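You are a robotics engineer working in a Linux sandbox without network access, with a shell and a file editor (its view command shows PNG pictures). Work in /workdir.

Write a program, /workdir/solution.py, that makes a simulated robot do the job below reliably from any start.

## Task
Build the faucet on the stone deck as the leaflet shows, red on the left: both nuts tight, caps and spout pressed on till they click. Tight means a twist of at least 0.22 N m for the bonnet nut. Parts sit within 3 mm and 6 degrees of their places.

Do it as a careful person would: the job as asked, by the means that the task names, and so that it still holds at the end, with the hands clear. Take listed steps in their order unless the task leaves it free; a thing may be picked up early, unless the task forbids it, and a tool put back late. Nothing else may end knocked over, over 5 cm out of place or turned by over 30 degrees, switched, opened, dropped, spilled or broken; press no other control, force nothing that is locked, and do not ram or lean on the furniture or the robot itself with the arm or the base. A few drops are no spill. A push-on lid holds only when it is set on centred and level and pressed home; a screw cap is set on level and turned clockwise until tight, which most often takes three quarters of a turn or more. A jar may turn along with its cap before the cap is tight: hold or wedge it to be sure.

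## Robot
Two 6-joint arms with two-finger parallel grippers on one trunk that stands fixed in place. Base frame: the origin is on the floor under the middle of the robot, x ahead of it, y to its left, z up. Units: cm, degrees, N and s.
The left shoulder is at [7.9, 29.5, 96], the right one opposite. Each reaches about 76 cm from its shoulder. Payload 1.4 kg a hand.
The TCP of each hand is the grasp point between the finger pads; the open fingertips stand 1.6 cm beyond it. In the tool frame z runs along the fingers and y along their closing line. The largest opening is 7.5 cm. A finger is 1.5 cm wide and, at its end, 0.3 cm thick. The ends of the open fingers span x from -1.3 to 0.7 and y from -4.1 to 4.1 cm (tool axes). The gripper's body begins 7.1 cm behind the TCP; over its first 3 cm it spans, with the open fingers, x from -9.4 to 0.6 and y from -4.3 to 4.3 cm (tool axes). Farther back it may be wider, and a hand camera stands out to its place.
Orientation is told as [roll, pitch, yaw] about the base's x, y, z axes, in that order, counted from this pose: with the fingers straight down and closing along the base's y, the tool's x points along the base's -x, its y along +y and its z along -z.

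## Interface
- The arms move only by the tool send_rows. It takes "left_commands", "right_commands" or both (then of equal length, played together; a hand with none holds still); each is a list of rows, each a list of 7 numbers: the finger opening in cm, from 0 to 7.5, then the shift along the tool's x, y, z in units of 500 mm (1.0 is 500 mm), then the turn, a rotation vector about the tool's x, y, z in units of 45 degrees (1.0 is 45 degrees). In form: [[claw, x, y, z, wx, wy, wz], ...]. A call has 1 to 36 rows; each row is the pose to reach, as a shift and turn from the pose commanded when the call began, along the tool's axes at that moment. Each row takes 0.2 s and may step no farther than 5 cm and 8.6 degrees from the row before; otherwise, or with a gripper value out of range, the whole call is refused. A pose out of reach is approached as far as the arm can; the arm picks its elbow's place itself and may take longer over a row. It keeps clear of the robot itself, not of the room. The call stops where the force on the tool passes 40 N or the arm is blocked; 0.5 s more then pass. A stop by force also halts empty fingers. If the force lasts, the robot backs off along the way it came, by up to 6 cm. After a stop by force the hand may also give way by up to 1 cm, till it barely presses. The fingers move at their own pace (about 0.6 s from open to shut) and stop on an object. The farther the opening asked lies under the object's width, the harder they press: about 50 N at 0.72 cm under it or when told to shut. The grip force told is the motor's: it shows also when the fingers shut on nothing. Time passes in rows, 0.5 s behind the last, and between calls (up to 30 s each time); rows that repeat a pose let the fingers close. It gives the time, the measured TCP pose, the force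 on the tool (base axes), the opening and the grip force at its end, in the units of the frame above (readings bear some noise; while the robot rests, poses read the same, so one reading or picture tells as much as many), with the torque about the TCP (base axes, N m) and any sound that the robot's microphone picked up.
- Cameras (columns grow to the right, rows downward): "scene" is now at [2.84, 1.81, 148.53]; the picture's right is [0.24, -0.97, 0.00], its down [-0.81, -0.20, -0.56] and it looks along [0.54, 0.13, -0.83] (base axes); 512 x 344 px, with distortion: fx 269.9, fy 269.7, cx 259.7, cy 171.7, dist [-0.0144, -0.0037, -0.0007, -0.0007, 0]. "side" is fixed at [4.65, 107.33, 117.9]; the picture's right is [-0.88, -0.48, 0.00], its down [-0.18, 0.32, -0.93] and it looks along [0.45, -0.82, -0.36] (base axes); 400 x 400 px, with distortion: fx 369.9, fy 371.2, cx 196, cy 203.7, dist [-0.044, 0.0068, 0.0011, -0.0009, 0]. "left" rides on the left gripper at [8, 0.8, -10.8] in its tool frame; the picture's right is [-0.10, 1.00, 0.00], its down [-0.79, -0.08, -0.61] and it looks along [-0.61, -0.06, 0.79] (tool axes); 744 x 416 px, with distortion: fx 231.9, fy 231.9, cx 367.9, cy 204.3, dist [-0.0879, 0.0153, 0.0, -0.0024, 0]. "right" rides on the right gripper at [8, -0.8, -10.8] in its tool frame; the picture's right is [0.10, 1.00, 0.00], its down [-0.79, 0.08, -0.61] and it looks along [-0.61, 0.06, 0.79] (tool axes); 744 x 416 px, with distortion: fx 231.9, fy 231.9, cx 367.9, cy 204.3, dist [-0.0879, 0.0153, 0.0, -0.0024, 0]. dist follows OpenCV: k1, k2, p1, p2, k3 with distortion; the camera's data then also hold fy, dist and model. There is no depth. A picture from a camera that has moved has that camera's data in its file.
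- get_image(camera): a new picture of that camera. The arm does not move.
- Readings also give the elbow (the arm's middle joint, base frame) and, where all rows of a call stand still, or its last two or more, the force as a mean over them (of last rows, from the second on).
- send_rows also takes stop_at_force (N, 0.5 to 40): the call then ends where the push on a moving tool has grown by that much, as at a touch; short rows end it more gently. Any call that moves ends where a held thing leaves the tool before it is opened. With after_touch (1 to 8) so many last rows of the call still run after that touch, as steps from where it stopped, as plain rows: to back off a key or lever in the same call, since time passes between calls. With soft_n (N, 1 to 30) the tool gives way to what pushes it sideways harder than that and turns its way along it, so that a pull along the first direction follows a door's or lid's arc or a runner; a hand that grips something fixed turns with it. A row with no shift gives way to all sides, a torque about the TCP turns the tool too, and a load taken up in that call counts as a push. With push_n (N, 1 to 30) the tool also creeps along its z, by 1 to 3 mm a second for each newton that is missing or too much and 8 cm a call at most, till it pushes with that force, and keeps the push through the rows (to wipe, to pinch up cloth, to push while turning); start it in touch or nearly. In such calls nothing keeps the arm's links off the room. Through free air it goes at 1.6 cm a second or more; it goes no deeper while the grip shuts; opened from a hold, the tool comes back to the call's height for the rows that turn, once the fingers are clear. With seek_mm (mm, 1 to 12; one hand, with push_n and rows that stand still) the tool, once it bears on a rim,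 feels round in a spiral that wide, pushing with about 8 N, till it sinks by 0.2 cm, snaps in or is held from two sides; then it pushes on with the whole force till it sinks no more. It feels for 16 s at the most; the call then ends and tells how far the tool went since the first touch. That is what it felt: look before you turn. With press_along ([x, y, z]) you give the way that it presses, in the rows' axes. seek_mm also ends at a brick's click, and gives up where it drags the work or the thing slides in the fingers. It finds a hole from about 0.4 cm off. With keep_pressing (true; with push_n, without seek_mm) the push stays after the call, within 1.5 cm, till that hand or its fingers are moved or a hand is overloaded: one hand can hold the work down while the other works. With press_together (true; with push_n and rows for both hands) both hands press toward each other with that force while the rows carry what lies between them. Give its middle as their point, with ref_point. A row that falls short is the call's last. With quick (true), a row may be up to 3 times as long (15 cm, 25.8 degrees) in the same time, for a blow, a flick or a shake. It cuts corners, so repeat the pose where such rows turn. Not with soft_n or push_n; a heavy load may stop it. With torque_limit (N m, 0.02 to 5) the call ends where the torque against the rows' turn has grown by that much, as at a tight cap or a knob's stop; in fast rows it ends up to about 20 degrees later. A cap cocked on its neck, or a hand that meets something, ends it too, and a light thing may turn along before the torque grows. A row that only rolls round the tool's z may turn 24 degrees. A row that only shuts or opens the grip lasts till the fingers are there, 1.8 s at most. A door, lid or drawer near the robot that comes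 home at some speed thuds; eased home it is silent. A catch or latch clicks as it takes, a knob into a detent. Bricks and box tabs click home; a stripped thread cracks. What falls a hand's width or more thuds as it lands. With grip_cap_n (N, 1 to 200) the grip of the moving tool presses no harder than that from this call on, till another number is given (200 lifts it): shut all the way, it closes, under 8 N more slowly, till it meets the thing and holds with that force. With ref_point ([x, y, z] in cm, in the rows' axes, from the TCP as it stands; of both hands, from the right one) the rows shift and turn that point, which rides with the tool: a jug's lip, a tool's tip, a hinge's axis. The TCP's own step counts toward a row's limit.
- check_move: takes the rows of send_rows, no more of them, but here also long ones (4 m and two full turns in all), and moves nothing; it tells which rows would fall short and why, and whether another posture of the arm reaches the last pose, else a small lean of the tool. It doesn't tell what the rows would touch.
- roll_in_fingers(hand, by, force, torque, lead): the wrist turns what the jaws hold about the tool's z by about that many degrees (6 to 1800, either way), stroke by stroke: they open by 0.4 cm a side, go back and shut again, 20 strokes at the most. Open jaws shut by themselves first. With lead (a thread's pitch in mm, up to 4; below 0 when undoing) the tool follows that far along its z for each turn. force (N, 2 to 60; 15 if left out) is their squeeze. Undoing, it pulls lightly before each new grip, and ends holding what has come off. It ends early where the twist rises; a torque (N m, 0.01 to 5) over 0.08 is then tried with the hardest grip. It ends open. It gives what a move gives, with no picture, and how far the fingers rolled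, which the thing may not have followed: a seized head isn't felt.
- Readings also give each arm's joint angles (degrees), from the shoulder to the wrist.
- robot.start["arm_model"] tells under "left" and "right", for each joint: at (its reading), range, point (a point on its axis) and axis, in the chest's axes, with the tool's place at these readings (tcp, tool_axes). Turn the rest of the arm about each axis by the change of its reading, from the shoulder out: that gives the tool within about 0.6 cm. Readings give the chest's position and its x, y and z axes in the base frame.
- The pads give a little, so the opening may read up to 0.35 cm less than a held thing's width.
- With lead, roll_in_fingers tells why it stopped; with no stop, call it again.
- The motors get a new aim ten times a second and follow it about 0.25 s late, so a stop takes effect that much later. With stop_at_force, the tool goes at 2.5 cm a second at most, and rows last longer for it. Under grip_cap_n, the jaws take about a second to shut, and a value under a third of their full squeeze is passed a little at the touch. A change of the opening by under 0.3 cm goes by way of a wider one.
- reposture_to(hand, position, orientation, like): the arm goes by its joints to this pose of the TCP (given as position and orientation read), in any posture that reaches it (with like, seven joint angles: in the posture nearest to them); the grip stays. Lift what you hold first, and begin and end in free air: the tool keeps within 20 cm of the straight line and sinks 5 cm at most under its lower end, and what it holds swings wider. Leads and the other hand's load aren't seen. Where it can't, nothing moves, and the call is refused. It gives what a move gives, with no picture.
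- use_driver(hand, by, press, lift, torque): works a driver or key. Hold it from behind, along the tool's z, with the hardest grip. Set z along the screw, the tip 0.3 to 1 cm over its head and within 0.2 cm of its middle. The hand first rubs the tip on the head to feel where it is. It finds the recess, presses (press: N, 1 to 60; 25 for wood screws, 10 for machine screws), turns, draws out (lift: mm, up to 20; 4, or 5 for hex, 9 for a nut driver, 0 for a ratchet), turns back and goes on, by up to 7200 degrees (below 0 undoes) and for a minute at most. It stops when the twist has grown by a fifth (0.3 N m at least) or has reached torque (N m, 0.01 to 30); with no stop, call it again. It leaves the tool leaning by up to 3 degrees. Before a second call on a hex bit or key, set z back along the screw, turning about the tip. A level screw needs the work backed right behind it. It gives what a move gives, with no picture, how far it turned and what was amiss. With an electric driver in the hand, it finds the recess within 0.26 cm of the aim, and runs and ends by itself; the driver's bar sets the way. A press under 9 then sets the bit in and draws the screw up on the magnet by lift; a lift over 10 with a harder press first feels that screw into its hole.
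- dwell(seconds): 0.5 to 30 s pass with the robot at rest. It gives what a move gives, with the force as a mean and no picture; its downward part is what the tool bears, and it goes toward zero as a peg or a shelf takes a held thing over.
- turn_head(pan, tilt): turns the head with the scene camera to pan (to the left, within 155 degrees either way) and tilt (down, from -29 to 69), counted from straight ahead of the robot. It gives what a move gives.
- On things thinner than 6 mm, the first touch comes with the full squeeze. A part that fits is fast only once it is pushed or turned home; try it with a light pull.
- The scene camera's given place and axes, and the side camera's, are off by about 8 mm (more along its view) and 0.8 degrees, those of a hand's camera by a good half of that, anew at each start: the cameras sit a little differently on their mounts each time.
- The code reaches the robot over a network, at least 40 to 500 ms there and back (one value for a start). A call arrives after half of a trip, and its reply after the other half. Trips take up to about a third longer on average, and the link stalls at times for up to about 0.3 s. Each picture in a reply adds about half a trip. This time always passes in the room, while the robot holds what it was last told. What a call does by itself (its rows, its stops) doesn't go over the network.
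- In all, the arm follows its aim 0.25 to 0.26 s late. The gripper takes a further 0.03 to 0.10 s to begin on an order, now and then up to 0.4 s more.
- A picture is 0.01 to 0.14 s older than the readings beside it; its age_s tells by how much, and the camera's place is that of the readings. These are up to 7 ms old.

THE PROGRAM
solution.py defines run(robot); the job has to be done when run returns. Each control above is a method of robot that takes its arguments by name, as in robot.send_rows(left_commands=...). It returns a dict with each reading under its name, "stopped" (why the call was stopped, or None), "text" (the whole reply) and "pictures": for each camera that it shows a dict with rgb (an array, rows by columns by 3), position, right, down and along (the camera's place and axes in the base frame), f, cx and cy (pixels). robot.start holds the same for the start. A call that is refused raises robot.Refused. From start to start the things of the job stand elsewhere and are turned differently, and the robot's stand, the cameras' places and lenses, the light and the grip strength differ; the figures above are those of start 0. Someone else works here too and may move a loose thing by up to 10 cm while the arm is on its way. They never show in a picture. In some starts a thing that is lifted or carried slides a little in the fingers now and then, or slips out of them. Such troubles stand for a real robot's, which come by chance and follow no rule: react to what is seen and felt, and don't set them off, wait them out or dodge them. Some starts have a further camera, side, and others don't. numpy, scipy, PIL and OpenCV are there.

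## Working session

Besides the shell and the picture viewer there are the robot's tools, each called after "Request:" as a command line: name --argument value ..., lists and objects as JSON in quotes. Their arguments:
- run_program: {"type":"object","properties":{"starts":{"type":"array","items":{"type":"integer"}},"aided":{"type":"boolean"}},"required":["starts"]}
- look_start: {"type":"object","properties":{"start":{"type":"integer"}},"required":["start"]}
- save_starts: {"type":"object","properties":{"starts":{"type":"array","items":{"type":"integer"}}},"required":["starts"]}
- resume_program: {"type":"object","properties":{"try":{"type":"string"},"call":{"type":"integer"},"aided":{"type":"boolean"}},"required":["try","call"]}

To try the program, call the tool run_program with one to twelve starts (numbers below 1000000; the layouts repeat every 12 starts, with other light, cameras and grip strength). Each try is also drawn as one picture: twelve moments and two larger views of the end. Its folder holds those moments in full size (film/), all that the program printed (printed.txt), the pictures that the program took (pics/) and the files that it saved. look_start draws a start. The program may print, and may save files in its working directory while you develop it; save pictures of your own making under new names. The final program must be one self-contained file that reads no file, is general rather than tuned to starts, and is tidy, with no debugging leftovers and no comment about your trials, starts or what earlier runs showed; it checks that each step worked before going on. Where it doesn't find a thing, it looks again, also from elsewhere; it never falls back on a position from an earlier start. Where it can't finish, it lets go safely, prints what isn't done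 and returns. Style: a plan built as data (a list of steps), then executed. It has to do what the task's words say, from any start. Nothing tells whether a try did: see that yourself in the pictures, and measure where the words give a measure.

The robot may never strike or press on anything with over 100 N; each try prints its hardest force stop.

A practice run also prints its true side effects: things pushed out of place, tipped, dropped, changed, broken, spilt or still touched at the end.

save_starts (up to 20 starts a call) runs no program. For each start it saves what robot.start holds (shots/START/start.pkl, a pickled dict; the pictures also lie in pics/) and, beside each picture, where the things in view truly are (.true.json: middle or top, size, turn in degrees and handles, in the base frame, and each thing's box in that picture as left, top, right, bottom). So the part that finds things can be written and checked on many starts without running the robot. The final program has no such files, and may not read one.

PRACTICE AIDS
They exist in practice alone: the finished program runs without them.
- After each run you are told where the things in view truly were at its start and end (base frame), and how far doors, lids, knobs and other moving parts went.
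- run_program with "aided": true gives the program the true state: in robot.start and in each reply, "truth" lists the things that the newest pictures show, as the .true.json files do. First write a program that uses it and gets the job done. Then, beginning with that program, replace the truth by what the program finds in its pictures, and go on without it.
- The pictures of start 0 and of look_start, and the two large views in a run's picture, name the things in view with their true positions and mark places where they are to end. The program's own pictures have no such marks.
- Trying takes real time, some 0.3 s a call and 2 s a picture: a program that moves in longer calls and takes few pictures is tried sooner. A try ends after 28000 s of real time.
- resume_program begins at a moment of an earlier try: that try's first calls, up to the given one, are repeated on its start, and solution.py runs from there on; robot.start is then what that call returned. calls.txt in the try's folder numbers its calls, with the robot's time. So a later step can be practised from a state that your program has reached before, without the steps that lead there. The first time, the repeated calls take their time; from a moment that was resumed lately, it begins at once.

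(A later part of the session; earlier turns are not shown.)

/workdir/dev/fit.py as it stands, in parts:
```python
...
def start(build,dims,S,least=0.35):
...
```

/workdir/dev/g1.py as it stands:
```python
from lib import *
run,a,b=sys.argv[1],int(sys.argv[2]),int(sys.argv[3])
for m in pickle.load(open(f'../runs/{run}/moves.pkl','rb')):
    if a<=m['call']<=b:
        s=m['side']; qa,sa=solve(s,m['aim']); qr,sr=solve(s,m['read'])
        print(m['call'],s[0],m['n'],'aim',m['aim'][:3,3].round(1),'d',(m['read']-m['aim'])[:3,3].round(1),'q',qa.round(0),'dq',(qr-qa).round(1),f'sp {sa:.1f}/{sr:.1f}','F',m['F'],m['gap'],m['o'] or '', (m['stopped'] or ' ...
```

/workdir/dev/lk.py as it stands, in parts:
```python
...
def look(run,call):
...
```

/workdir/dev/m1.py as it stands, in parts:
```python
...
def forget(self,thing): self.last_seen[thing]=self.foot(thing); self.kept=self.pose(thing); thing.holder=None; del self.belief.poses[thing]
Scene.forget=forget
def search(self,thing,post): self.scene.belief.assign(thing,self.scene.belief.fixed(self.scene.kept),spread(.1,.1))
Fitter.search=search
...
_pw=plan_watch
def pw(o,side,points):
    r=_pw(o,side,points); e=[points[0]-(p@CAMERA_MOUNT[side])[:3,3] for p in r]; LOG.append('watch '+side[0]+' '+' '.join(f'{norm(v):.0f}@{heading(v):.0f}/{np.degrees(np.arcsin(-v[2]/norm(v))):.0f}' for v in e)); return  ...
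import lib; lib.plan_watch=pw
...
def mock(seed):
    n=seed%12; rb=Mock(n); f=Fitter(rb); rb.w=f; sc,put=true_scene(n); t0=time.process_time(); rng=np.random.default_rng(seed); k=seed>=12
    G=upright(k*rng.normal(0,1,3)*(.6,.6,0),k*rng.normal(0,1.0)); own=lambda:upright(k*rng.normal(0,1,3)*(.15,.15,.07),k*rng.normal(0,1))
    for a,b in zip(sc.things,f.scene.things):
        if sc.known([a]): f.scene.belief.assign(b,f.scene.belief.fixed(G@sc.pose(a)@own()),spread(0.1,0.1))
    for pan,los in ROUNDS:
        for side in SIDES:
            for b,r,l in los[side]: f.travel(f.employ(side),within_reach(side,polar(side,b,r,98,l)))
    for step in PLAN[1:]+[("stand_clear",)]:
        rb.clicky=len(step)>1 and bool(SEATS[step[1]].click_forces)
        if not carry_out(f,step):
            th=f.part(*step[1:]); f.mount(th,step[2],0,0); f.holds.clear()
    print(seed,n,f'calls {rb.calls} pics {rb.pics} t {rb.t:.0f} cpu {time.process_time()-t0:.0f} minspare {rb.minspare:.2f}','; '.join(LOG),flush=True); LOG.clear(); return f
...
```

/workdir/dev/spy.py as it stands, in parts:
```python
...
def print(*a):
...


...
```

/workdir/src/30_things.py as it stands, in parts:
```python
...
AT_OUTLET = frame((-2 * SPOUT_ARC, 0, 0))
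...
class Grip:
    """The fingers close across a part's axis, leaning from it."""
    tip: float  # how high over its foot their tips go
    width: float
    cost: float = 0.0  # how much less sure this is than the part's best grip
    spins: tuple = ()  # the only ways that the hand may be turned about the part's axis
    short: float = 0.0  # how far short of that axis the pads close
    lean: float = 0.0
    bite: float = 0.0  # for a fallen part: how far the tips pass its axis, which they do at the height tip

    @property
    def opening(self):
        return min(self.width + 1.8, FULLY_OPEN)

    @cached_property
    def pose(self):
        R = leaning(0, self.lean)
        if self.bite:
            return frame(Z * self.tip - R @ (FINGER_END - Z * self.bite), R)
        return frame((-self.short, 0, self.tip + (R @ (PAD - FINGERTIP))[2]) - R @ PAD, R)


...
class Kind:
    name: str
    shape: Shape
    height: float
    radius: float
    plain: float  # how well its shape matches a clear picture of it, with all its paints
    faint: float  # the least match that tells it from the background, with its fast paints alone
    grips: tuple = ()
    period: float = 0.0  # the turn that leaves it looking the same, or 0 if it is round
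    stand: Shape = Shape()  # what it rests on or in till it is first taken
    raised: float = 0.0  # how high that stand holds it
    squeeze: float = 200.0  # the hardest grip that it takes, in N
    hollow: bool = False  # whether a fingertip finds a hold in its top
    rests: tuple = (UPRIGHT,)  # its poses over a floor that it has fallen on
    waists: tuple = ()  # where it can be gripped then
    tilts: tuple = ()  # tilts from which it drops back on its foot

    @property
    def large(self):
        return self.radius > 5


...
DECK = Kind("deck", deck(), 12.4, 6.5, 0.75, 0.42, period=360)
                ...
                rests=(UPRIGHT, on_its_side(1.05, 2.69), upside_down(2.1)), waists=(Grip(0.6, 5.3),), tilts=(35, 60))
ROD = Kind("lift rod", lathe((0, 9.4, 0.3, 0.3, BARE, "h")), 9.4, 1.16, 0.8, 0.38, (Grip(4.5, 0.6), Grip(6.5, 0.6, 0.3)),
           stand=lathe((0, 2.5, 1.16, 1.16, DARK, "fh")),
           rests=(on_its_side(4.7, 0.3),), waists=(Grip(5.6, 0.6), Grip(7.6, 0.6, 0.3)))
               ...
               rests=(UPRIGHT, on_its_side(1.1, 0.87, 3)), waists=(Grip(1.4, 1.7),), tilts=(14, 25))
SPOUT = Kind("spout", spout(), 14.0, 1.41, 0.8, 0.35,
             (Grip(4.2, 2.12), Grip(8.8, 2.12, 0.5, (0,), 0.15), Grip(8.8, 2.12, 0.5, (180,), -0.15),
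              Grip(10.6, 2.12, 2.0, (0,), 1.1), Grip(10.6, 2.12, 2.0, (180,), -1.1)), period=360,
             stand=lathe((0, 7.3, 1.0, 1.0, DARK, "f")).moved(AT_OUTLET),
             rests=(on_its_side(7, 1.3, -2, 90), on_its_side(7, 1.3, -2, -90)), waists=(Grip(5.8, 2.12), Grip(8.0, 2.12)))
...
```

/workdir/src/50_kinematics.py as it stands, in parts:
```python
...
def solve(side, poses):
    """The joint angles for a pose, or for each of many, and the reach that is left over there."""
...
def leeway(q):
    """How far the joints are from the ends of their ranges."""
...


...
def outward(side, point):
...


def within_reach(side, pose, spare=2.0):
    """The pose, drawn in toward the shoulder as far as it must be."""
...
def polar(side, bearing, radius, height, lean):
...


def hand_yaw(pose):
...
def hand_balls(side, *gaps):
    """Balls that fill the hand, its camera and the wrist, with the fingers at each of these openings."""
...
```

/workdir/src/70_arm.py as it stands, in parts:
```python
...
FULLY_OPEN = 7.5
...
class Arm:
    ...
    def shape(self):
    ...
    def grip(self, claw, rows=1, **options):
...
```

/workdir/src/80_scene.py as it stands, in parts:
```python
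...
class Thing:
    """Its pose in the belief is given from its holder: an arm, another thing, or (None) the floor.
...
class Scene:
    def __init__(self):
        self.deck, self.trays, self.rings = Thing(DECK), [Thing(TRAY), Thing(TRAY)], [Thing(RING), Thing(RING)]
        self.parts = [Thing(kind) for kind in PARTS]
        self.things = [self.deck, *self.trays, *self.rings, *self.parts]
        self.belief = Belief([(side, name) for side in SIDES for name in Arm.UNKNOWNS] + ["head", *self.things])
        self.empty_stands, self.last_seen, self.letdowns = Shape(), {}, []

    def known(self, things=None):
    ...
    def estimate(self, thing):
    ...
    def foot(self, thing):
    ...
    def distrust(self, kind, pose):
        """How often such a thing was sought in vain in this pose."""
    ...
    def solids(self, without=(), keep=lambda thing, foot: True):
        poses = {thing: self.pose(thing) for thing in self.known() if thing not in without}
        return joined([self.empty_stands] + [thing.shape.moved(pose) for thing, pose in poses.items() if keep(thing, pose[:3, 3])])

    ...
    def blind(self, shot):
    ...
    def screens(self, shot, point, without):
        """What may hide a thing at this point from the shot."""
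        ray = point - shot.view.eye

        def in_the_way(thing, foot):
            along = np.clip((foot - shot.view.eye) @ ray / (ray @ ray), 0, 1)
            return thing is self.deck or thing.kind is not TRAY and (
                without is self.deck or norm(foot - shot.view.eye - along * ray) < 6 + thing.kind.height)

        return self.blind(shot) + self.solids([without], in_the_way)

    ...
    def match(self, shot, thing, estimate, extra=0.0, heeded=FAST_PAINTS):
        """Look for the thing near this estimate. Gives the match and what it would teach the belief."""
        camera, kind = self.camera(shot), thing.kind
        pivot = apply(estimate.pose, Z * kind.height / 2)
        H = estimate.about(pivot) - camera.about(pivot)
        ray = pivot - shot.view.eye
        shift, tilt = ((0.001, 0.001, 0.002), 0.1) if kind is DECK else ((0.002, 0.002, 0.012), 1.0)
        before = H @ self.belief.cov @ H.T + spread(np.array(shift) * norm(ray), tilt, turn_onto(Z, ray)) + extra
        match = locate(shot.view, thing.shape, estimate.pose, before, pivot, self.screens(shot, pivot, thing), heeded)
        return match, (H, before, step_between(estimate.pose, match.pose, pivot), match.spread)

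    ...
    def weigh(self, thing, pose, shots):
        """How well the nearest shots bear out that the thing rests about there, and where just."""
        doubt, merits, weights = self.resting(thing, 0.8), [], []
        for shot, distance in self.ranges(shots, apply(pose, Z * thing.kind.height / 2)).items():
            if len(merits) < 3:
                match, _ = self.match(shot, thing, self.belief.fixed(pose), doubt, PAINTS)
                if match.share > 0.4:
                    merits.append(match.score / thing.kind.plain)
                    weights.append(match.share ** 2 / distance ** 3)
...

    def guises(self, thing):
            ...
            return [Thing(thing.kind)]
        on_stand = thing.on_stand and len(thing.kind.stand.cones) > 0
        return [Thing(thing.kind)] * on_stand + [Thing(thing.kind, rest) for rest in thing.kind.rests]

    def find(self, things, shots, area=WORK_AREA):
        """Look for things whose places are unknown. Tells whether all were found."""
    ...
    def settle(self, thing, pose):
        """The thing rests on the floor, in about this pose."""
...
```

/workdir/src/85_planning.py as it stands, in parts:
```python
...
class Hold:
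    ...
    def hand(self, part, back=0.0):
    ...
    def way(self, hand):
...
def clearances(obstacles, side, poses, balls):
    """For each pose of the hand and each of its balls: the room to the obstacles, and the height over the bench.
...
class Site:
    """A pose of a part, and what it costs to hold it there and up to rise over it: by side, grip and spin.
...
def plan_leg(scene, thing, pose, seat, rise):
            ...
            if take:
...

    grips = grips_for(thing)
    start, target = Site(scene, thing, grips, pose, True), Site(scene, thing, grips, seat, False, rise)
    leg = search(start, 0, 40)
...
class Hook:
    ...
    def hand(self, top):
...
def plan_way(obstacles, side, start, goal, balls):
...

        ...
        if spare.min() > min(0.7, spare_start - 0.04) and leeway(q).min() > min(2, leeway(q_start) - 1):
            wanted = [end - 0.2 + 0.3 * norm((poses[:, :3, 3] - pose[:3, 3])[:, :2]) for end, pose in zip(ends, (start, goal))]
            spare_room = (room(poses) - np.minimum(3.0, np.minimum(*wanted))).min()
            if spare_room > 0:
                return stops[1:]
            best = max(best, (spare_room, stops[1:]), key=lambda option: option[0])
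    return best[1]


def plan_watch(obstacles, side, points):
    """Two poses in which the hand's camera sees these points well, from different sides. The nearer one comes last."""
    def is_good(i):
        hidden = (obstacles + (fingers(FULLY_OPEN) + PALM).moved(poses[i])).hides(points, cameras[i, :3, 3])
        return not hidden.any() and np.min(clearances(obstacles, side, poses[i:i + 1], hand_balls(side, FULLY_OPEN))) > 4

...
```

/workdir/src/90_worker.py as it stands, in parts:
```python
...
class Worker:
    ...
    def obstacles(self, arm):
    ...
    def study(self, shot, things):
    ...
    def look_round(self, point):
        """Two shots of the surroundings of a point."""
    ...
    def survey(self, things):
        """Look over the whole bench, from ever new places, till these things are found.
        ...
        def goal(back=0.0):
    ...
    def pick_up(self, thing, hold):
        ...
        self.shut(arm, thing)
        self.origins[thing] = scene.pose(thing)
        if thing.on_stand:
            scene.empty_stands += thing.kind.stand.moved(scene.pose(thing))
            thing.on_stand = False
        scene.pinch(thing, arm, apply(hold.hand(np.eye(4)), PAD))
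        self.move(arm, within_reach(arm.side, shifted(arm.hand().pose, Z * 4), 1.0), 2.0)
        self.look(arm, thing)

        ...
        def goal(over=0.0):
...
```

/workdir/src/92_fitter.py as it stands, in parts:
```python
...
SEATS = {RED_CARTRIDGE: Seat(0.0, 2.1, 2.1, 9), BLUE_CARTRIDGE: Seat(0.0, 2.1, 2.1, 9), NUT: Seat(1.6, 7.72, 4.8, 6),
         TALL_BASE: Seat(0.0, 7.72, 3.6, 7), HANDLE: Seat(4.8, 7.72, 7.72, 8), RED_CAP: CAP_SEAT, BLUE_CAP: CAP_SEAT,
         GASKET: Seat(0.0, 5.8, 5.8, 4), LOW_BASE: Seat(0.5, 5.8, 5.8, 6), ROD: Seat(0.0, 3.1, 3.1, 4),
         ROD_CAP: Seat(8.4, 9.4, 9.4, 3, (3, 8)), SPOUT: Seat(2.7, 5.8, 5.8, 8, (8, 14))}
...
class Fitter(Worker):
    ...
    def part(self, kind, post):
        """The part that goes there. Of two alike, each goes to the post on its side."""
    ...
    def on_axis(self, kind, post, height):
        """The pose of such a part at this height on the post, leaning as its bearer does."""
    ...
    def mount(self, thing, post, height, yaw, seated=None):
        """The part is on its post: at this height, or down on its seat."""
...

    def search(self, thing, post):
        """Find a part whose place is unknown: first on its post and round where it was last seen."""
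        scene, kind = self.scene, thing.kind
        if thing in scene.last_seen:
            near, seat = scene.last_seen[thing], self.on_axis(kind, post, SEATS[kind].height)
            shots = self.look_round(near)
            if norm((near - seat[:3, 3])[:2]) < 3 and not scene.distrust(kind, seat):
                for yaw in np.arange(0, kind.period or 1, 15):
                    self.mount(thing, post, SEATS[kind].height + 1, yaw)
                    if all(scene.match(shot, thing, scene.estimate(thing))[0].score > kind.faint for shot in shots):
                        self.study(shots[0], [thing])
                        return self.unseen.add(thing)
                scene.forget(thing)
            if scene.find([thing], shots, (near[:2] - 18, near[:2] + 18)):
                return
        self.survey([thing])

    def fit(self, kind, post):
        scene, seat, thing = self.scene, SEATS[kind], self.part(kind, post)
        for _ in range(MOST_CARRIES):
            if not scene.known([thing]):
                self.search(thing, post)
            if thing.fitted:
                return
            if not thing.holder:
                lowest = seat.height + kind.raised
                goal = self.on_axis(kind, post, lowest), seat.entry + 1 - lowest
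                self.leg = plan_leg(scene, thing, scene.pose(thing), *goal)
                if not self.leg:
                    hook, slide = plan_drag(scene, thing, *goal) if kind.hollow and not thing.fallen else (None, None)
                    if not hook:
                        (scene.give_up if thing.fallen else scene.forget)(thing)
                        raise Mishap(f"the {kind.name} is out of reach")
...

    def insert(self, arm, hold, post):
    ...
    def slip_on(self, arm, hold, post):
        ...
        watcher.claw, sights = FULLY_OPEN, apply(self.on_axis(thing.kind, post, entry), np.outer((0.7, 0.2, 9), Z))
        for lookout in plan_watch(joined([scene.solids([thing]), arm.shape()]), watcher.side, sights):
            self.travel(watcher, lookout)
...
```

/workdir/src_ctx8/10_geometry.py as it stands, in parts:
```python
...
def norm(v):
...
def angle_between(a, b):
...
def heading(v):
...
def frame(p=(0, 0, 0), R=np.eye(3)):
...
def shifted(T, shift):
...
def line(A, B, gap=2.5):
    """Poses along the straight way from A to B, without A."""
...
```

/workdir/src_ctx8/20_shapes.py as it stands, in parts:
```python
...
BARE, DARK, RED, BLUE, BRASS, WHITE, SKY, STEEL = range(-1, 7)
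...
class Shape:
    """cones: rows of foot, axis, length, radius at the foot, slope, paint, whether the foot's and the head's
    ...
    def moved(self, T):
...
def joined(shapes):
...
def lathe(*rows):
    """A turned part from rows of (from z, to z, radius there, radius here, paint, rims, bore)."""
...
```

```bash
cd /workdir/dev; sed -n '/STEP 31/,/STEP 32/p' ../runs/022_start3/trace.txt | cut -c1-200 | head -14; python3 g1.py 022_start3 76 88; cat > n6.py <<'E'
from lk import *
d=look('022_start3',79); w=d['worker']; sc=w.scene; arm=d['arm']; th=d['things'][-1]; h=w.holds[arm]
P=h.hand(sc.pose(th)); balls=hand_balls(arm.side,h.grip.width,h.grip.opening)
for t in sc.known():
    if t is th: continue
    room,_=clearances(t.shape.moved(sc.pose(t)),arm.side,[P,shifted(P,Z*2)],balls)
    if room.min()<3: k=np.unravel_index(room.argmin(),room.shape); print(t.kind.name,sc.foot(t),room.min(),balls[k[1]],k[0])
print(sc.foot(th))
E
python3 n6.py; cat ../src/20_shapes.py | sed -n '120,157p'
```

```text
STEP 31 fit white rod cap guide call 73 t 176.6 cpu 56
  approach white rod cap at [ 33.67 -11.75  74.51] left lean 41 tip 0.75 off -2 spare 16.3
    look[77] t:T.82 bic:T.67/.72 wrc:T.28/.30 err [ 0.02 -0.24  0.2 ] tilt 0/1
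    look[79] wrc:T.28/.27 err [ 0.01 -0.23  0.23] tilt 0/1
    crept in 4, miss [-0.03 -0.01 -0.02]
    shut gap 1.62 force 59.2
    look[86] wrc:T.16/.27 err [-0.02 -0.08  0.55] tilt 9/4 deckpos [-19.4 -38.5] foot -2.7
  insert left lean 41 tip 0.75 off 4 spare 10.8
    look[89] d:F.40/.41 lr:T.38 wrc:T.37/.38 err [0.17 0.17 0.01] tilt 8/1 deckpos [ 4.  -0.3] foot 13.0
    look[91] d:T.65/.65 lr:T.32 wrc:T.36/.37 err [0.18 0.11 0.04] tilt 8/2 deckpos [3.5 0. ] foot 10.1
    crept in 4, miss [ 0.   -0.06  0.24]
    look[96] d:T.62/.62 lr:T.34 wrc:T.31/.33 err [ 0.24  0.09 -0.04] tilt 7/2 deckpos [3.8 0.1] foot 9.4
    crept in 1, miss [0.08 0.03 0.22]
    press[98] 3  F [-2.2  0.3  6.8] gap 1.62 foot [ 4.3  -0.09  8.4 ]
76 l 9 aim [ 34.2 -12.2  82. ] d [-0.2  0.1  0.2] q [ 55.  35. 105.  -4.  87.   2.] dq [ 0.  -0.4 -0.2  1.  -0.1 -0. ] sp 15.6/15.5 F [-0.8 -0.7  3. ] 3.46  
78 l 5 aim [ 34.5 -11.9  79.6] d [-0.   0.2 -0. ] q [ 53.  39. 106.  -8.  79.  -7.] dq [ 0.2 -0.1 -0.2  0.9  1.   0.7] sp 15.9/15.9 F [-3.3  3.9  2.8] 3.46  
80 l 2 aim [ 34.3 -12.1  78.9] d [-0.   0.2  0.1] q [ 53.  40. 106.  -9.  80.  -6.] dq [ 0.1 -0.2 -0.2  0.9  0.7  0.3] sp 15.9/15.9 F [ 0.  -0.1  3.4] 3.46  
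81 l 2 aim [ 34.4 -12.1  78.2] d [-0.   0.2 -0. ] q [ 53.  41. 106. -10.  80.  -6.] dq [-0.  -0.2  0.2  0.4  0.5  0.3] sp 15.9/16.0 F [-2.   0.8  3. ] 3.46  
82 l 2 aim [ 34.4 -12.2  77.9] d [-0.   0.2  0. ] q [ 53.  41. 106. -11.  80.  -6.] dq [ 0.  -0.3  0.2  0.3  0.5  0.3] sp 15.9/16.0 F [-2.2  2.3  3.1] 3.46  
83 l 2 aim [ 34.4 -12.2  77.6] d [0.  0.2 0.1] q [ 53.  42. 106. -11.  80.  -6.] dq [-0.  -0.3  0.1  0.6  0.5  0.3] sp 15.9/16.0 F [-2.9  2.6  3. ] 3.46  
84 l 1 aim [ 34.4 -12.2  77.6] d [ 0.2 -0.2  0.4] q [ 53.  42. 106. -11.  80.  -6.] dq [-0.  -0.3  0.  -0.6 -0.1  0.3] sp 15.9/15.9 F [-2.9  3.1  4.6] 1.62 {'grip_cap_n': 200.0} 
85 l 7 aim [ 34.5 -12.4  82. ] d [-0.   0.  -0.4] q [ 53.  36. 105.  -5.  80.  -6.] dq [ 0.1  0.5  0.2 -0.6  0.1 -0. ] sp 15.5/15.5 F [ 0.6  0.9 -4.9] 1.62  
87 l 11 aim [ 34.6 -12.3  96.7] d [ 0.  -0.1 -0.3] q [53. 24. 87. 25. 80. -6.] dq [ 0.   0.2  0.4 -0.8 -0.2 -0.2] sp 10.3/10.4 F [ 1.7 -1.8 -2.6] 1.62  
88 l 19 aim [58.1 26.1 96.6] d [ 0.1 -0.2  0.2] q [ 4. 30. 77. 34. 91.  8.] dq [ 0.1 -0.3  0.2 -0.7 -0.5 -0.7] sp 7.6/7.7 F [-9.5  0.4 -3. ] 1.62  
tray [48.62 -6.27 73.98] 0.5260489914002778 [ 0.54 -0.97  1.35  0.12] 0
[ 33.71 -11.72  74.61]
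            hidden |= (enters < np.minimum.reduceat(np.where(rate > 0, np.minimum(t, 1), 1), starts, axis=1)).any(1)
        return hidden


def joined(shapes):
    return Shape(np.vstack([shape.cones for shape in shapes]), [planes for shape in shapes for planes in shape.blocks],
                 np.vstack([shape.lines for shape in shapes]), np.vstack([shape.marks for shape in shapes]))


def cone(a, b, ra, rb, paint=BARE, rims="", bore=0.0):
    """A cut cone from a to b. rims names the circles that show as edges: f for the foot's, h for the head's."""
    along = np.subtract(b, a)
    return Shape([*a, *unit(along), norm(along), ra, (rb - ra) / norm(along), paint, "f" in rims, "h" in rims, bore])


def lathe(*rows):
    """A turned part from rows of (from z, to z, radius there, radius here, paint, rims, bore)."""
    return joined([cone(Z * z0, Z * z1, *rest) for z0, z1, *rest in rows])


def tube(path, radius):
    return joined([cone(a, b, radius, radius) for a, b in zip(path, path[1:])])


def block(corners, lines=()):
    """The convex hull of the corners. lines are the pairs of them that show as edges."""
    corners = np.array(corners, float)
    return Shape(blocks=[np.unique(ConvexHull(corners).equations.round(5), axis=0)], lines=[corners[list(pair)] for pair in lines])


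def box(lo, hi, shown=False):
    lines = [(i, i | bit) for i in range(8) for bit in (1, 2, 4) if shown and not i & bit]
    return block(list(itertools.product(*zip(lo, hi))), lines)


def painted(half, height, paint):
    """Marks all over a level rectangle."""
    return Shape(marks=[(*half * share, height, paint) for share in itertools.product((-0.8, -0.3, 0.3, 0.8), repeat=2)])
```

```bash
cd /workdir; grep -B2 -A1 "slipped out" runs/0{17,18,19,20,21,22}_*/trace.txt 2>/dev/null | grep -v "^--" | cut -c6-210 | head -70
```

```text
020_start12/trace.txt-    look[28] rc:T.62/.63 err [ 0.18 -0.09  0.2 ] tilt 0/1 deckpos [-18.03   7.39] foot -2.9
020_start12/trace.txt-  FORCED DROP (9, 30)
020_start12/trace.txt:fit red cartridge hot: the red cartridge slipped out of the fingers
020_start12/trace.txt-  searched[33] red cartridge: truth [([45.7, 33.2, 75.1], 99)] (array([41.22, 34.09, 75.74]), '', 'err [-0.05 -0.1  -0.33] tilt 99/105')
021_start1/trace.txt-  insert left lean 49 tip 0.45 off 2 spare 9.3
021_start1/trace.txt-    [181] stopped in row 9 (left hand): the held thing left the tool; the commanded pose is now the measured one
021_start1/trace.txt:fit bonnet nut cold: the bonnet nut slipped out of the fingers
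021_start1/trace.txt-  searched[184] bonnet nut: truth [([61.0, 24.7, 82.7], 0), ([50.7, -14.0, 75.3], 0)] (array([ 50.85, -12.41,  74.37]), '', 'err [-0.02  0.18  0.04] tilt 0/1')
021_start14/trace.txt-    look[91] bn:T.91 err [0.07 0.12 0.18] tilt 0/1 deckpos [-1.1 30.2] foot -2.8
021_start14/trace.txt-  FORCED DROP (8, 45)
021_start14/trace.txt:fit bonnet nut hot: the bonnet nut slipped out of the fingers
021_start14/trace.txt-  searched[96] bonnet nut: truth [([43.7, 41.9, 75.3], 0), ([46.4, -16.6, 75.3], 0)] (array([42.93, 41.91, 74.4 ]), '', 'err [0.04 0.03 0.01] tilt 0/0')
021_start14/trace.txt-  FORCED DROP (6, 40)
021_start14/trace.txt-    [605] heard: crash
021_start14/trace.txt:fit white rod cap guide: the white rod cap slipped out of the fingers
021_start14/trace.txt-  searched[608] white rod cap: truth [([-1620.2, -904.8, -5999.0], 27)] (array([47.64,  1.88, 81.38]), '', 'err [1668.79  905.68 6080.53] tilt 27/87')
021_start14/trace.txt-    look[671] s:T.42/.42 err [-0.09 -0.09  0.34] tilt 2/2 yawerr 0 deckpos [  2.2 -38.2] foot -3.7 yaw 0
021_start14/trace.txt-  FORCED DROP (14, 20)
021_start14/trace.txt:fit spout shank: the spout slipped out of the fingers
021_start14/trace.txt-  surveyed, missing: ['spout']
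021_start17/trace.txt-    look[264] tb:T.50/.50 err [-0.11 -0.09  0.43] tilt 1/1 deckpos [51.03 16.41] foot -3.6
021_start17/trace.txt-  FORCED DROP (8, 45)
021_start17/trace.txt:fit tall base hot: the tall base slipped out of the fingers
021_start17/trace.txt-  searched[271] tall base: truth [([46.3, 47.0, 76.7], 0), ([30.9, -8.1, 76.3], 0)] (array([31.88, -8.27, 74.06]), '', 'err [-0.16  0.39  0.05] tilt 0/0')
021_start17/trace.txt-    look[357] ch:T.41/.42 err [ 0.08 -0.06  0.26] tilt 3/2 yawerr 0 deckpos [25.56  6.33] foot -2.9 yaw 21
021_start17/trace.txt-  FORCED DROP (8, 40)
021_start17/trace.txt:fit cross handle hot: the cross handle slipped out of the fingers
021_start17/trace.txt-  searched[362] cross handle: truth [([37.9, 60.1, 75.5], 0), ([39.4, -1.3, 75.5], 0)] (array([40.48, -1.86, 74.37]), '', 'err [-0.04 -0.03 -0.01] tilt 0/1 yawerr -0')
021_start17/trace.txt-    look[533] lb:T.90 err [ 0.27 -0.01  0.14] tilt 1/1 deckpos [-27.57 -18.46] foot -2.9
021_start17/trace.txt-  FORCED DROP (8, 45)
021_start17/trace.txt:fit low base shank: the low base slipped out of the fingers
021_start17/trace.txt-  searched[538] low base: truth [([37.0, 48.3, 75.4], 0)] (array([38.09, 47.73, 74.38]), '', 'err [ 0.13 -0.05  0.04] tilt 0/0')
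021_start3/trace.txt-    shut gap 3.7 force 58.9
021_start3/trace.txt-    [173] stopped in row 8 (left hand): the held thing left the tool; the commanded pose is now the measured one
021_start3/trace.txt:fit bonnet nut cold: the bonnet nut slipped out of the fingers
021_start3/trace.txt-  searched[176] bonnet nut: truth [([54.0, 36.2, 82.7], 0), ([57.0, -4.0, 75.3], 0)] (array([55.84, -4.44, 74.23]), '', 'err [ 0.07 -0.33 -0.06] tilt 0/1')
021_start3/trace.txt-    shut gap 6.71 force 59.2
021_start3/trace.txt-    [381] stopped in row 9 (left hand): the held thing left the tool; the commanded pose is now the measured one
021_start3/trace.txt:fit cross handle cold: the cross handle slipped out of the fingers
021_start3/trace.txt-  searched[384] cross handle: truth [([54.0, 36.2, 86.5], 0), ([39.8, -27.9, 75.1], 0)] (array([ 38.61, -28.3 ,  74.01]), '', 'err [ 0.25 -0.34  0.06] tilt 0/1 yawerr 1')
021_start3/trace.txt-  insert left lean 30 tip 0.35 off -0 spare 10.5
021_start3/trace.txt-    [455] heard: thud
021_start3/trace.txt:fit red index cap hot: the red index cap slipped out of the fingers
021_start3/trace.txt-  searched[457] red index cap: truth [([43.8, 56.9, 75.1], 0)] (array([51.79, 42.91, 75.5 ]), '', 'err [  8.97 -13.15   0.46] tilt 0/90')
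022_start11/trace.txt-    crept in 4, miss [-0.03 -0.04 -0.17]
022_start11/trace.txt-    shut gap 2.16 force 59.7
022_start11/trace.txt:fit spout shank: the spout slipped out of the fingers
022_start11/trace.txt-  surveyed, missing: ['empty holder', 'spout']
```

```bash
cd /workdir && python3 - <<'E'
import re
def sub(f,a,b,n=1):
    s=open(f).read(); assert s.count(a)>=1,(f,a); open(f,'w').write(s.replace(a,b) if n==0 else s.replace(a,b,n))
T='src/30_things.py'
sub(T,'''    raised: float = 0.0  # how high that stand holds it
''','''    raised: float = 0.0  # how high that stand holds it
    sunk: float = 0.0  # how far it has to rise to be free of that stand
''')
sub(T,'''9.4, 1.16, 0.8, 0.38, (Grip(4.5, 0.6), Grip(6.5, 0.6, 0.3)),
           stand=lathe((0, 2.5, 1.16, 1.16, DARK, "fh")),''','''9.4, 1.16, 0.55, 0.38, (Grip(4.5, 0.6), Grip(6.5, 0.6, 0.3)),
           stand=lathe((0, 2.5, 1.16, 1.16, DARK, "fh")), sunk=2.5,''')
sub(T,'14.0, 1.41, 0.8, 0.35,','14.0, 1.41, 0.55, 0.27,')
sub(T,'''stand=lathe((0, 7.3, 1.0, 1.0, DARK, "f")).moved(AT_OUTLET),''','''stand=lathe((0, 7.3, 1.0, 1.0, DARK, "f")).moved(AT_OUTLET) + lathe((0, 3.1, 0.75, 0.75, BARE, "")), sunk=3.5,''')
S='src/80_scene.py'
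sub(S,'''    @property
    def fallen(self):''','''    @property
    def plain(self):
        """How well it matches a clear picture of it. A dark stand shows better than any part."""
        return 0.8 if self.on_stand and self.kind.has_stand else self.kind.plain

    @property
    def fallen(self):''')
sub(T,'''    @property
    def large(self):
        return self.radius > 5
''','''    @property
    def large(self):
        return self.radius > 5

    @property
    def has_stand(self):
        return len(self.stand.cones) > 0
''')
sub(S,'self.empty_stands, self.last_seen, self.letdowns = Shape(), {}, []','self.empty_stands, self.last_seen, self.letdowns = {}, {}, []')
sub(S,'''        return joined([self.empty_stands] + [thing.shape.moved(pose) for thing, pose in poses.items() if keep(thing, pose[:3, 3])])''',
'''        return joined([Shape()] + [thing.kind.stand.moved(pose) for thing, pose in self.empty_stands.items()]
                      + [thing.shape.moved(pose) for thing, pose in poses.items() if keep(thing, pose[:3, 3])])''')
sub(S,'merits.append(match.score / thing.kind.plain)','merits.append(match.score / thing.plain)')
sub(S,'''        on_stand = thing.on_stand and len(thing.kind.stand.cones) > 0
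        return [Thing(thing.kind)] * on_stand + [''','''        return [Thing(thing.kind)] * (thing.on_stand and thing.kind.has_stand) + [''')
sub(S,'''        return self.blind(shot) + self.solids([without], in_the_way)''','''        other_arm = isinstance(without.holder, Arm) and without.holder is not shot.arm
        return self.blind(shot) + self.solids([without], in_the_way) + (without.holder.shape() if other_arm else Shape())''')
sub(S,'''        shift, tilt = ((0.001, 0.001, 0.002), 0.1) if kind is DECK else ((0.002, 0.002, 0.012), 1.0)''',
'''        shift, tilt = ((0.001, 0.001, 0.002), 0.1) if kind is DECK else ((0.002, 0.002, 0.05 if kind is SPOUT else 0.012), 1.0)''')
W='src/90_worker.py'
sub(W,'''        self.origins[thing] = scene.pose(thing)
        if thing.on_stand:
            scene.empty_stands += thing.kind.stand.moved(scene.pose(thing))
            thing.on_stand = False
''','''        self.origins[thing], lift = scene.pose(thing), 4 + thing.kind.sunk * thing.on_stand
        if thing.on_stand and thing.kind.has_stand:
            scene.empty_stands[thing] = scene.pose(thing)
        thing.on_stand = False
''')
sub(W,'shifted(arm.hand().pose, Z * 4), 1.0), 2.0)','shifted(arm.hand().pose, Z * lift), 1.0), 2.0)')
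F='src/92_fitter.py'
s=open(F).read(); a=s.index('    def search(self'); b=s.index('    def fit(self')
s=s[:a]+'''    def search(self, thing, post):
        """Find a part whose place is unknown: first on its post or its stand, and round where it was last seen."""
        def may_be(pose):
            return norm((near - pose[:3, 3])[:2]) < 4 and not scene.distrust(kind, pose)

        def borne_out():
            if all(scene.match(shot, thing, scene.estimate(thing))[0].score > kind.faint for shot in shots):
                self.study(shots[0], [thing])
                self.unseen.add(thing)
                return True
            scene.forget(thing)

        scene, kind = self.scene, thing.kind
        if thing in scene.last_seen:
            near = scene.last_seen[thing]
            shots = self.look_round(near)
            for yaw in np.arange(0, kind.period or 1, 15) if may_be(self.on_axis(kind, post, SEATS[kind].height)) else ():
                self.mount(thing, post, SEATS[kind].height + 1, yaw)
                if borne_out():
                    return
            if thing in scene.empty_stands and may_be(scene.empty_stands[thing]):
                thing.rest = frame(Z * kind.raised)
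                scene.settle(thing, scene.empty_stands[thing])
                if borne_out():
                    thing.on_stand = True
                    del scene.empty_stands[thing]
                    return
            if scene.find([thing], shots, (near[:2] - 18, near[:2] + 18)):
                return
        self.survey([thing])

'''+s[b:]
open(F,'w').write(s)
P='src/85_planning.py'
sub(P,'start, target = Site(scene, thing, grips, pose, True), Site(','start = Site(scene, thing, grips, pose, True, 1.5 + thing.kind.sunk * thing.on_stand)\n    target = Site(')
E
cd dev; sed -i 's/th=f.part(\*step\[1:\]); f.mount(th,step\[2\],0,0); f.holds.clear()/print("FAILED",step[0]); break/' m1.py; time python3 m1.py 13 2>&1 | cut -c1-400 | tail -12
```

```text
press_home spout shank: the left hand has no clear way
press_home spout shank: the left hand has no clear way
press_home spout shank: the left hand has no clear way
press_home spout shank: the left hand has no clear way
press_home spout shank: the left hand has no clear way
press_home spout shank: the left hand has no clear way
press_home spout shank: the left hand has no clear way
FAILED press_home
13 1 calls 543 pics 130 t 1194 cpu 39 minspare 1.19 tb drag r61/90 [-2. -5.]; wrc relay(8); spout 10.6 R78/6.4/-8; watch l 26@-14/7 26@-73/17
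real	0m39.929s
user	0m38.180s
sys	0m1.628s
```

```bash
cd /workdir/dev; cat > n7.py <<'E'
import m1
from m1 import *
import lib
old=lib.plan_way
def pw(obstacles,side,start,goal,balls):
    r=old(obstacles,side,start,goal,balls)
    if r is None:
        pickle.dump((obstacles.__dict__,side,start,goal,balls),open('/tmp/way.pkl','wb'))
        print('start',start[:3,3],solve(side,start),'goal',goal[:3,3],solve(side,goal))
        poses=np.array(line(start,goal)); q,sp=solve(side,poses); room=np.minimum(*clearances(obstacles,side,poses,balls)).min(1)
        print(np.c_[poses[:,:3,3],q,sp,leeway(q),room].round(1)); sys.exit()
    return r
lib.plan_way=pw
mock(13)
E
python3 n7.py; sed -n 1,145p ../src/50_kinematics.py | grep -n "def \|^[A-Z_]* =" 
```

```text
start [60.3  17.39 92.3 ] (array([ -0.79,  42.77,  80.33,  11.  ,  27.89, -40.59]), np.float64(8.46608532201887)) goal [ 61.38  12.91 102.32] (array([ 20.62,  35.57,  60.72,  33.4 , 105.42,  12.45]), np.float64(4.273845373800597))
[[ 60.4  16.9  93.4   1.   38.2  85.9   3.7  35.7 -31.    9.9  33.7   1.8]
 [ 60.5  16.4  94.5   3.   34.5  89.1   0.6  44.1 -23.8  10.7  42.1   0.6]
 [ 60.7  15.9  95.6   5.3  31.6  90.4   0.3  52.9 -18.   11.1  50.9  -0.3]
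 [ 60.8  15.4  96.8   7.9  29.5  90.    1.9  61.9 -12.8  11.   59.9  -0.6]
 [ 60.9  14.9  97.9  10.5  28.2  88.1   5.1  71.   -8.   10.5  66.9  -0.2]
 [ 61.   14.4  99.   13.2  28.1  84.5   9.8  80.   -3.2   9.5  70.5   1. ]
 [ 61.1  13.9 100.1  15.8  29.1  79.   15.9  88.9   1.6   8.2  65.3   2.2]
 [ 61.3  13.4 101.2  18.3  31.4  71.4  23.6  97.4   6.8   6.4  57.7   3.4]
 [ 61.4  12.9 102.3  20.6  35.6  60.7  33.4 105.4  12.4   4.3  47.    4.6]]
7:SIDES = ("left", "right")
8:OTHER = {"left": "right", "right": "left"}
9:MIRROR = {"left": -1.0, "right": 1.0}
10:SHOULDER = {"left": np.array([6.0, 30.0, 96.0]), "right": np.array([6.0, -30.0, 96.0])}
13:JOINT_RANGE = np.array([[-148, 173], [-88, 118], [ELBOW_KINK, 155], [-88, 88], [2, 178], [-118, 118]])
14:LEAST_SPARE = 0.55  # with less reach left over, the elbow may snap through
15:FINGERS_DOWN = np.diag([-1.0, 1.0, -1.0])
17:CAMERA_MOUNT = {side: upright((0, 0, 0), -5.6 * MIRROR[side]) @ frame((8.06, 0, -10.78), turn(Y * -37.73) @ turn(Z * 90))
21:def leaning(yaw, lean):
26:def forward(side, q):
41:def solve(side, poses):
58:def leeway(q):
63:def links(side, poses):
72:def strain(side, poses):
79:def outward(side, point):
83:def within_reach(side, pose, spare=2.0):
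93:def polar(side, bearing, radius, height, lean):
97:def hand_yaw(pose):
101:def gravity_load(points, axes):
110:FINGER_SECTIONS = [(1.35, -0.48, 0.0, 0.24), (0.05, -1.62, 0.0, 0.47), (-1.05, -2.34, 0.0, 0.66),
112:HAND_CORNERS = np.array([(x, sign * y, z) for x, y, z in ((0.1, 0.5, 1.6), (-9.4, 4.3, -7.1), (10, 1.2, -11)) for sign in (1, -1)])
113:PALM = box((-9.4, -4.3, -10.1), (0.6, 4.3, -7.1))
114:BEHIND_PALM = tube([(-4.4, 0, -10), (-4.4, 0, -20)], LINK_RADIUS) + tube([(0, 0, -11.6), (10.5, 0, -11.6)], 2.0)
118:def fingers(gap):
126:def chain(a, b):
133:def hand_balls(side, *gaps):
```

```bash
cd /workdir/dev; cat > n8.py <<'E'
from lib import *
o,side,start,goal,balls=pickle.load(open('/tmp/way.pkl','rb')); obstacles=Shape(); obstacles.__dict__.update(o)
room=lambda poses:np.minimum(*clearances(obstacles,side,poses,balls)).min(1)
print(room([start,goal]), hand_yaw(start), angle_between(start[:3,2],-Z), hand_yaw(goal), angle_between(goal[:3,2],-Z))
for by_home, rise in itertools.product((False, True), (None, 0, 3, 6, 10, 15, 21)):
    stops, level = [start, goal], max(start[2, 3], goal[2, 3]) + (rise or 0)
    if rise is not None:
        stops[1:1] = [within_reach(side, shifted(end, Z * (level - end[2, 3]))) if level > end[2, 3] + 0.5 else None for end in stops]
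    if by_home:
        stops.insert(len(stops) // 2, polar(side, heading(outward(side, (start + goal)[:3, 3] / 2)), 40, level, 25))
    stops = [stop for stop in stops if stop is not None]
    poses = np.array([pose for a, b in zip(stops, stops[1:]) for pose in line(a, b)])
    q, spare = solve(side, poses); r=room(poses); k=r.argmin()
    print(by_home,rise,round(spare.min(),1),round(leeway(q).min(),1),round(r.min(),1),k,len(poses),poses[k,:3,3], balls[clearances(obstacles,side,poses,balls)[0][k].argmin()])
E
python3 n8.py; sed -n 56,100p ../src/50_kinematics.py
```

```text
[2.78 4.56] -68.39861901318723 70.99999999999997 -0.8986190131872747 52.0
False None 4.3 33.7 -0.6 3 9 [60.78 15.4  96.75] [ 0.46 -2.16  0.48  0.2 ]
False 0 4.3 25.9 1.2 1 14 [60.3  17.39 96.31] [-0.15 -2.06  1.5   0.1 ]
False 3 2.6 25.9 1.2 1 17 [60.3  17.39 96.64] [-0.15 -2.06  1.5   0.1 ]
False 6 2.1 25.8 1.2 1 19 [60.21 17.41 96.87] [-0.15 -2.06  1.5   0.1 ]
False 10 2.1 25.1 1.3 1 23 [59.52 17.57 96.75] [-0.15 -2.06  1.5   0.1 ]
False 15 2.0 22.8 1.5 1 28 [58.7  17.76 96.85] [-0.15 -2.06  1.5   0.1 ]
False 21 2.1 -76.6 2.0 1 43 [56.51 18.27 95.25] [-0.15 -2.06  1.5   0.1 ]
True None 4.3 26.5 1.6 2 17 [55.07 18.11 95.64] [-0.15 -2.06  1.5   0.1 ]
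True 0 4.3 25.9 1.2 1 22 [60.3  17.39 96.31] [-0.15 -2.06  1.5   0.1 ]
True 3 2.6 18.9 1.2 1 25 [60.3  17.39 96.64] [-0.15 -2.06  1.5   0.1 ]
True 6 2.1 10.3 1.2 1 26 [60.21 17.41 96.87] [-0.15 -2.06  1.5   0.1 ]
True 10 0.5 -6.2 1.3 1 29 [59.52 17.57 96.75] [-0.15 -2.06  1.5   0.1 ]
True 15 -3.5 -17.9 1.5 1 32 [58.7  17.76 96.85] [-0.15 -2.06  1.5   0.1 ]
True 21 -8.5 -76.6 2.0 1 49 [56.51 18.27 95.25] [-0.15 -2.06  1.5   0.1 ]


def leeway(q):
    """How far the joints are from the ends of their ranges."""
    return np.minimum(q - JOINT_RANGE[:, 0], JOINT_RANGE[:, 1] - q).min(-1)


def links(side, poses):
    """For each of these poses of the hand: points along the arm, from the wrist to halfway up the forearm."""
    _, lift, elbow, pitch, _, _ = np.radians(solve(side, poses)[0]).T[..., None]
    centre = poses[:, :3, :3] @ WRIST_IN_TOOL + poses[:, :3, 3]
    wrist, fore = (outward(side, centre) * np.sin(slope) + Z * np.cos(slope)
                   for slope in (lift + elbow + pitch, lift + elbow - math.radians(ELBOW_KINK)))
    return np.stack([centre - WRIST / 2 * wrist] + [centre - WRIST * wrist - up * fore for up in (0, 4.5, 9, 13.5)], axis=1)


def strain(side, poses):
    """How ill a pose suits the arm: endless if it is beyond its reach or its joints' ranges."""
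    q, spare = solve(side, poses)
    fits = (spare > 0.8) & (leeway(q) > 7) & (abs(q[..., 4] - 90) < 65)
    return np.where(fits, 6 / np.maximum(spare, 0.1) + ((q[..., 4] - 90) / 50) ** 2 + (q[..., 5] / 100) ** 2, np.inf)


def outward(side, point):
    return unit((point - SHOULDER[side]) * (1, 1, 0))


def within_reach(side, pose, spare=2.0):
    """The pose, drawn in toward the shoulder as far as it must be."""
    while norm((pose[:3, 3] - SHOULDER[side])[:2]) > 15:
        q, left_over = solve(side, pose)
        if left_over >= spare and q[3] < JOINT_RANGE[3, 1] - 3:
            break
        pose = shifted(pose, -0.3 * outward(side, pose[:3, 3]))
    return pose


def polar(side, bearing, radius, height, lean):
    return frame(SHOULDER[side] * (1, 1, 0) + turn(Z * bearing) @ (radius, 0, height), leaning(bearing, lean))


def hand_yaw(pose):
    return heading(cross(pose[:3, 1], Z))
```

```bash
cd /workdir && python3 - <<'E'
def sub(f,a,b,n=1):
    s=open(f).read(); assert s.count(a)>=1,(f,a); open(f,'w').write(s.replace(a,b) if n==0 else s.replace(a,b,n))
P='src/85_planning.py'
sub(P,'''            wanted = [end - 0.2 + 0.3 * norm((poses[:, :3, 3] - pose[:3, 3])[:, :2]) for end, pose in zip(ends, (start, goal))]
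            spare_room = (room(poses) - np.minimum(3.0, np.minimum(*wanted))).min()
            if spare_room > 0:
                return stops[1:]
            best = max(best, (spare_room, stops[1:]), key=lambda option: option[0])
''','''            rooms, wanted = room(poses), np.minimum(*(end - 0.2 + 0.3 * norm((poses - pose)[:, :2, 3]) for end, pose in zip(ends, (start, goal))))
            if (rooms > np.minimum(wanted, 3.0)).all():
                return stops[1:]
            best = max(best, ((rooms - np.minimum(wanted, 1.8)).min(), stops[1:]), key=lambda option: option[0])
''')
sub(P,'''def plan_watch(obstacles, side, points):
    """Two poses in which the hand's camera sees these points well, from different sides. The nearer one comes last."""''',
'''def plan_watch(obstacles, side, watched, points):
    """Two poses from which the hand's camera sees these points of the watched shape well. The nearer one comes last."""''')
sub(P,'np.min(clearances(obstacles, side, poses[i:i + 1], hand_balls(side, FULLY_OPEN))) > 4','np.min(clearances(obstacles + watched, side, poses[i:i + 1], hand_balls(side, FULLY_OPEN))) > 4')
F='src/92_fitter.py'
sub(F,'''        for lookout in plan_watch(joined([scene.solids([thing]), arm.shape()]), watcher.side, sights):''',
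'''        for lookout in plan_watch(scene.solids([thing]) + arm.shape(), watcher.side, thing.shape.moved(scene.pose(thing)), sights):''')
sub('dev/m1.py','def pw(o,side,points):\n    r=_pw(o,side,points)','def pw(o,side,wa,points):\n    r=_pw(o,side,wa,points)')
E
cd dev; (python3 m1.py 13 23 20 25 35 12 16 21 > /tmp/m_a.txt 2>&1 &) ; python3 m1.py 14 15 18 19 22 17 > /tmp/m_b.txt 2>&1; cut -c1-330 /tmp/m_a.txt /tmp/m_b.txt
```

```text
13 1 calls 562 pics 135 t 1236 cpu 25 minspare 1.19 tb drag r61/90 [-2. -5.]; wrc relay(8); spout 10.6 R78/6.4/-8; watch l 26@-14/7 26@-73/17
14 2 calls 521 pics 126 t 1155 cpu 21 minspare 2.07 spout 10.6 R78/5.6/-43; watch l 31@-19/6 24@-80/19
15 3 calls 515 pics 126 t 1129 cpu 20 minspare 2.01 spout 10.6 L78/28.6/6; watch r 42@15/5 29@80/7
fit spout shank: the left hand has no clear way
fit spout shank: the left hand has no clear way
fit spout shank: the left hand has no clear way
fit spout shank: the left hand has no clear way
fit spout shank: the left hand has no clear way
fit spout shank: the left hand has no clear way
fit spout shank: the left hand has no clear way
FAILED fit
18 6 calls 517 pics 122 t 1159 cpu 24 minspare 1.69 spout 8.8 R56/5.0/-40; watch l 32@9/6 24@-86/18; spout 8.8 R56/5.0/-40; watch l 32@9/6 24@-86/18; spout 8.8 R56/5.0/-40; watch l 32@9/6 24@-86/18; spout 8.8 R56/5.0/-40; watch l 32@9/6 24@-86/18; spout 8.8 R56/5.0/-40; watch l 32@9/6 24@-86/18; spout 8.8 R56/5.0/-40; watch l 32
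19 7 calls 523 pics 126 t 1176 cpu 20 minspare 2.03 spout 10.6 R78/5.4/-44; watch l 31@-19/6 23@-80/19
fit spout shank: the left hand has no clear way
fit spout shank: the left hand has no clear way
fit spout shank: the left hand has no clear way
fit spout shank: the left hand has no clear way
fit spout shank: the left hand has no clear way
fit spout shank: the left hand has no clear way
fit spout shank: the left hand has no clear way
FAILED fit
22 10 calls 534 pics 126 t 1169 cpu 32 minspare 1.52 wrc relay(6); spout 10.6 R71/5.4/-40; watch l 35@13/6 22@-78/20; spout 10.6 R71/5.4/-40; watch l 35@13/6 22@-78/20; spout 10.6 R71/5.4/-40; watch l 35@13/6 22@-78/20; spout 10.6 R71/5.4/-40; watch l 35@13/6 22@-78/20; spout 10.6 R71/5.4/-40; watch l 35@13/6 22@-78/20; spout 10
17 5 calls 551 pics 135 t 1200 cpu 25 minspare 1.61 spout 10.6 R78/5.2/-7; watch l 23@-8/19 21@-69/10
```

```bash
cd /workdir/dev; sed -i 's/^mock(13)/mock(int(sys.argv[1]))/' n7.py; python3 n7.py 18 | head -3; python3 n8.py; cut -c1-200 /tmp/m_a.txt | uniq
```

```text
start [33.98 -3.96 91.  ] (array([ 59.69,  12.14, 121.87,  -1.92, 121.16,  25.04]), np.float64(21.306269151953455)) goal [61.06 19.77 95.  ] (array([  3.7 ,  33.16,  82.22,  15.79,  60.6 , -23.24]), np.float64(8.93828532521357))
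[[ 35.8  -2.4  91.3  55.4  10.7 123.5  -4.1 116.9  20.8  21.9  31.5   1.8]
 [ 37.6  -0.8  91.5  51.    9.7 124.5  -5.8 112.5  16.8  22.3  30.5  -0.3]
[4.05 6.24] -20.520935597153738 54.99999999999999 -40.520935597153766 54.99999999999999
False None 8.9 30.2 -3.6 4 15 [43.    3.95 92.33] [-3.23  0.93 -8.6   1.9 ]
False 0 8.9 34.5 -3.6 8 17 [46.61  7.12 95.  ] [-3.23 -2.8  -8.6   1.9 ]
False 3 7.7 36.1 -5.0 8 20 [44.81  5.53 98.  ] [-7.9   0.93 -8.6   1.9 ]
False 6 6.2 35.7 -5.3 11 23 [ 46.61   7.12 101.  ] [-5.57 -2.8  -8.6   1.9 ]
False 10 4.1 36.1 -4.5 12 26 [ 46.61   7.12 105.  ] [-3.23 -2.8  -8.6   1.9 ]
False 15 2.2 33.5 -4.1 11 30 [ 40.8    2.44 110.  ] [ 0.16  4.34 -2.08  0.5 ]
False 21 2.1 26.5 -4.1 5 33 [ 33.98  -3.96 104.64] [-7.9 -2.8 -8.6  1.9]
True None 8.9 34.4 -3.0 5 16 [40.26  9.04 94.43] [ -4.4    0.   -16.33   3.83]
True 0 8.9 35.7 -3.2 7 18 [40.26  9.04 95.  ] [ -4.4    0.   -16.33   3.83]
True 3 7.7 36.1 -5.1 9 21 [41.31 11.21 98.  ] [-7.9 -2.8 -8.6  1.9]
True 6 6.2 29.6 -4.9 9 24 [ 39.22   6.87 101.  ] [-7.9   0.93 -8.6   1.9 ]
True 10 4.1 19.7 -4.1 7 27 [ 36.07   0.37 105.  ] [-5.57 -2.8  -8.6   1.9 ]
True 15 2.2 4.7 -4.1 5 31 [ 33.98  -3.96 105.25] [-7.9 -2.8 -8.6  1.9]
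True 21 -2.4 -17.1 -4.1 5 34 [ 33.98  -3.96 104.64] [-7.9 -2.8 -8.6  1.9]
13 1 calls 562 pics 135 t 1236 cpu 25 minspare 1.19 tb drag r61/90 [-2. -5.]; wrc relay(8); spout 10.6 R78/6.4/-8; watch l 26@-14/7 26@-73/17
```

```bash
cd /workdir && python3 - <<'E'
def sub(f,a,b,n=1):
    s=open(f).read(); assert s.count(a)>=1,(f,a); open(f,'w').write(s.replace(a,b) if n==0 else s.replace(a,b,n))
F='src/92_fitter.py'
sub(F,'''        for lookout in plan_watch(scene.solids([thing]) + arm.shape(), watcher.side, thing.shape.moved(scene.pose(thing)), sights):''',
'''        shunned = thing.shape.moved(scene.pose(thing)) + arm.shape().moved(frame(Z * -9))
        for lookout in plan_watch(scene.solids([thing]) + arm.shape(), shunned, watcher.side, sights):''')
P='src/85_planning.py'
sub(P,'''def plan_watch(obstacles, side, watched, points):
    """Two poses from which the hand's camera sees these points of the watched shape well. The nearer one comes last."""''',
'''def plan_watch(obstacles, shunned, side, points):
    """Two poses from which the hand's camera sees these points well, the nearer one last. They also keep off the shunned shape."""''')
sub(P,'obstacles + watched','obstacles + shunned')
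sub('dev/m1.py','def pw(o,side,wa,points):\n    r=_pw(o,side,wa,points)','def pw(o,wa,side,points):\n    r=_pw(o,wa,side,points)')
E
cd dev; python3 m1.py 18 22 14 15 2>&1 | cut -c1-250 | uniq;  cut -c1-250 /tmp/m_a.txt | uniq
```

```text
18 6 calls 518 pics 126 t 1168 cpu 17 minspare 1.69 spout 8.8 R56/5.0/-40; watch l 28@-28/7 24@-86/18
22 10 calls 537 pics 130 t 1171 cpu 20 minspare 2.07 wrc relay(6); spout 10.6 R71/5.4/-40; watch l 31@-20/25 22@-78/20
14 2 calls 521 pics 126 t 1154 cpu 18 minspare 2.07 spout 10.6 R78/5.6/-43; watch l 35@-19/17 24@-80/19
15 3 calls 516 pics 126 t 1129 cpu 20 minspare 2.01 spout 10.6 L78/28.6/6; watch r 43@28/5 29@80/7
13 1 calls 562 pics 135 t 1236 cpu 25 minspare 1.19 tb drag r61/90 [-2. -5.]; wrc relay(8); spout 10.6 R78/6.4/-8; watch l 26@-14/7 26@-73/17
fit low base shank: the low base is out of reach
FAILED fit
23 11 calls 411 pics 86 t 952 cpu 201 minspare 1.79 tb drag l45/-90 [-1. 14.]
fit spout shank: the left hand has no clear way
FAILED fit
20 8 calls 518 pics 122 t 1151 cpu 26 minspare 1.60 spout 10.6 R71/5.6/-46; watch l 36@12/6 24@-77/19; spout 10.6 R71/5.6/-46; watch l 36@12/6 24@-77/19; spout 10.6 R71/5.6/-46; watch l 36@12/6 24@-77/19; spout 10.6 R71/5.6/-46; watch l 36@12/6 24@-7
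```

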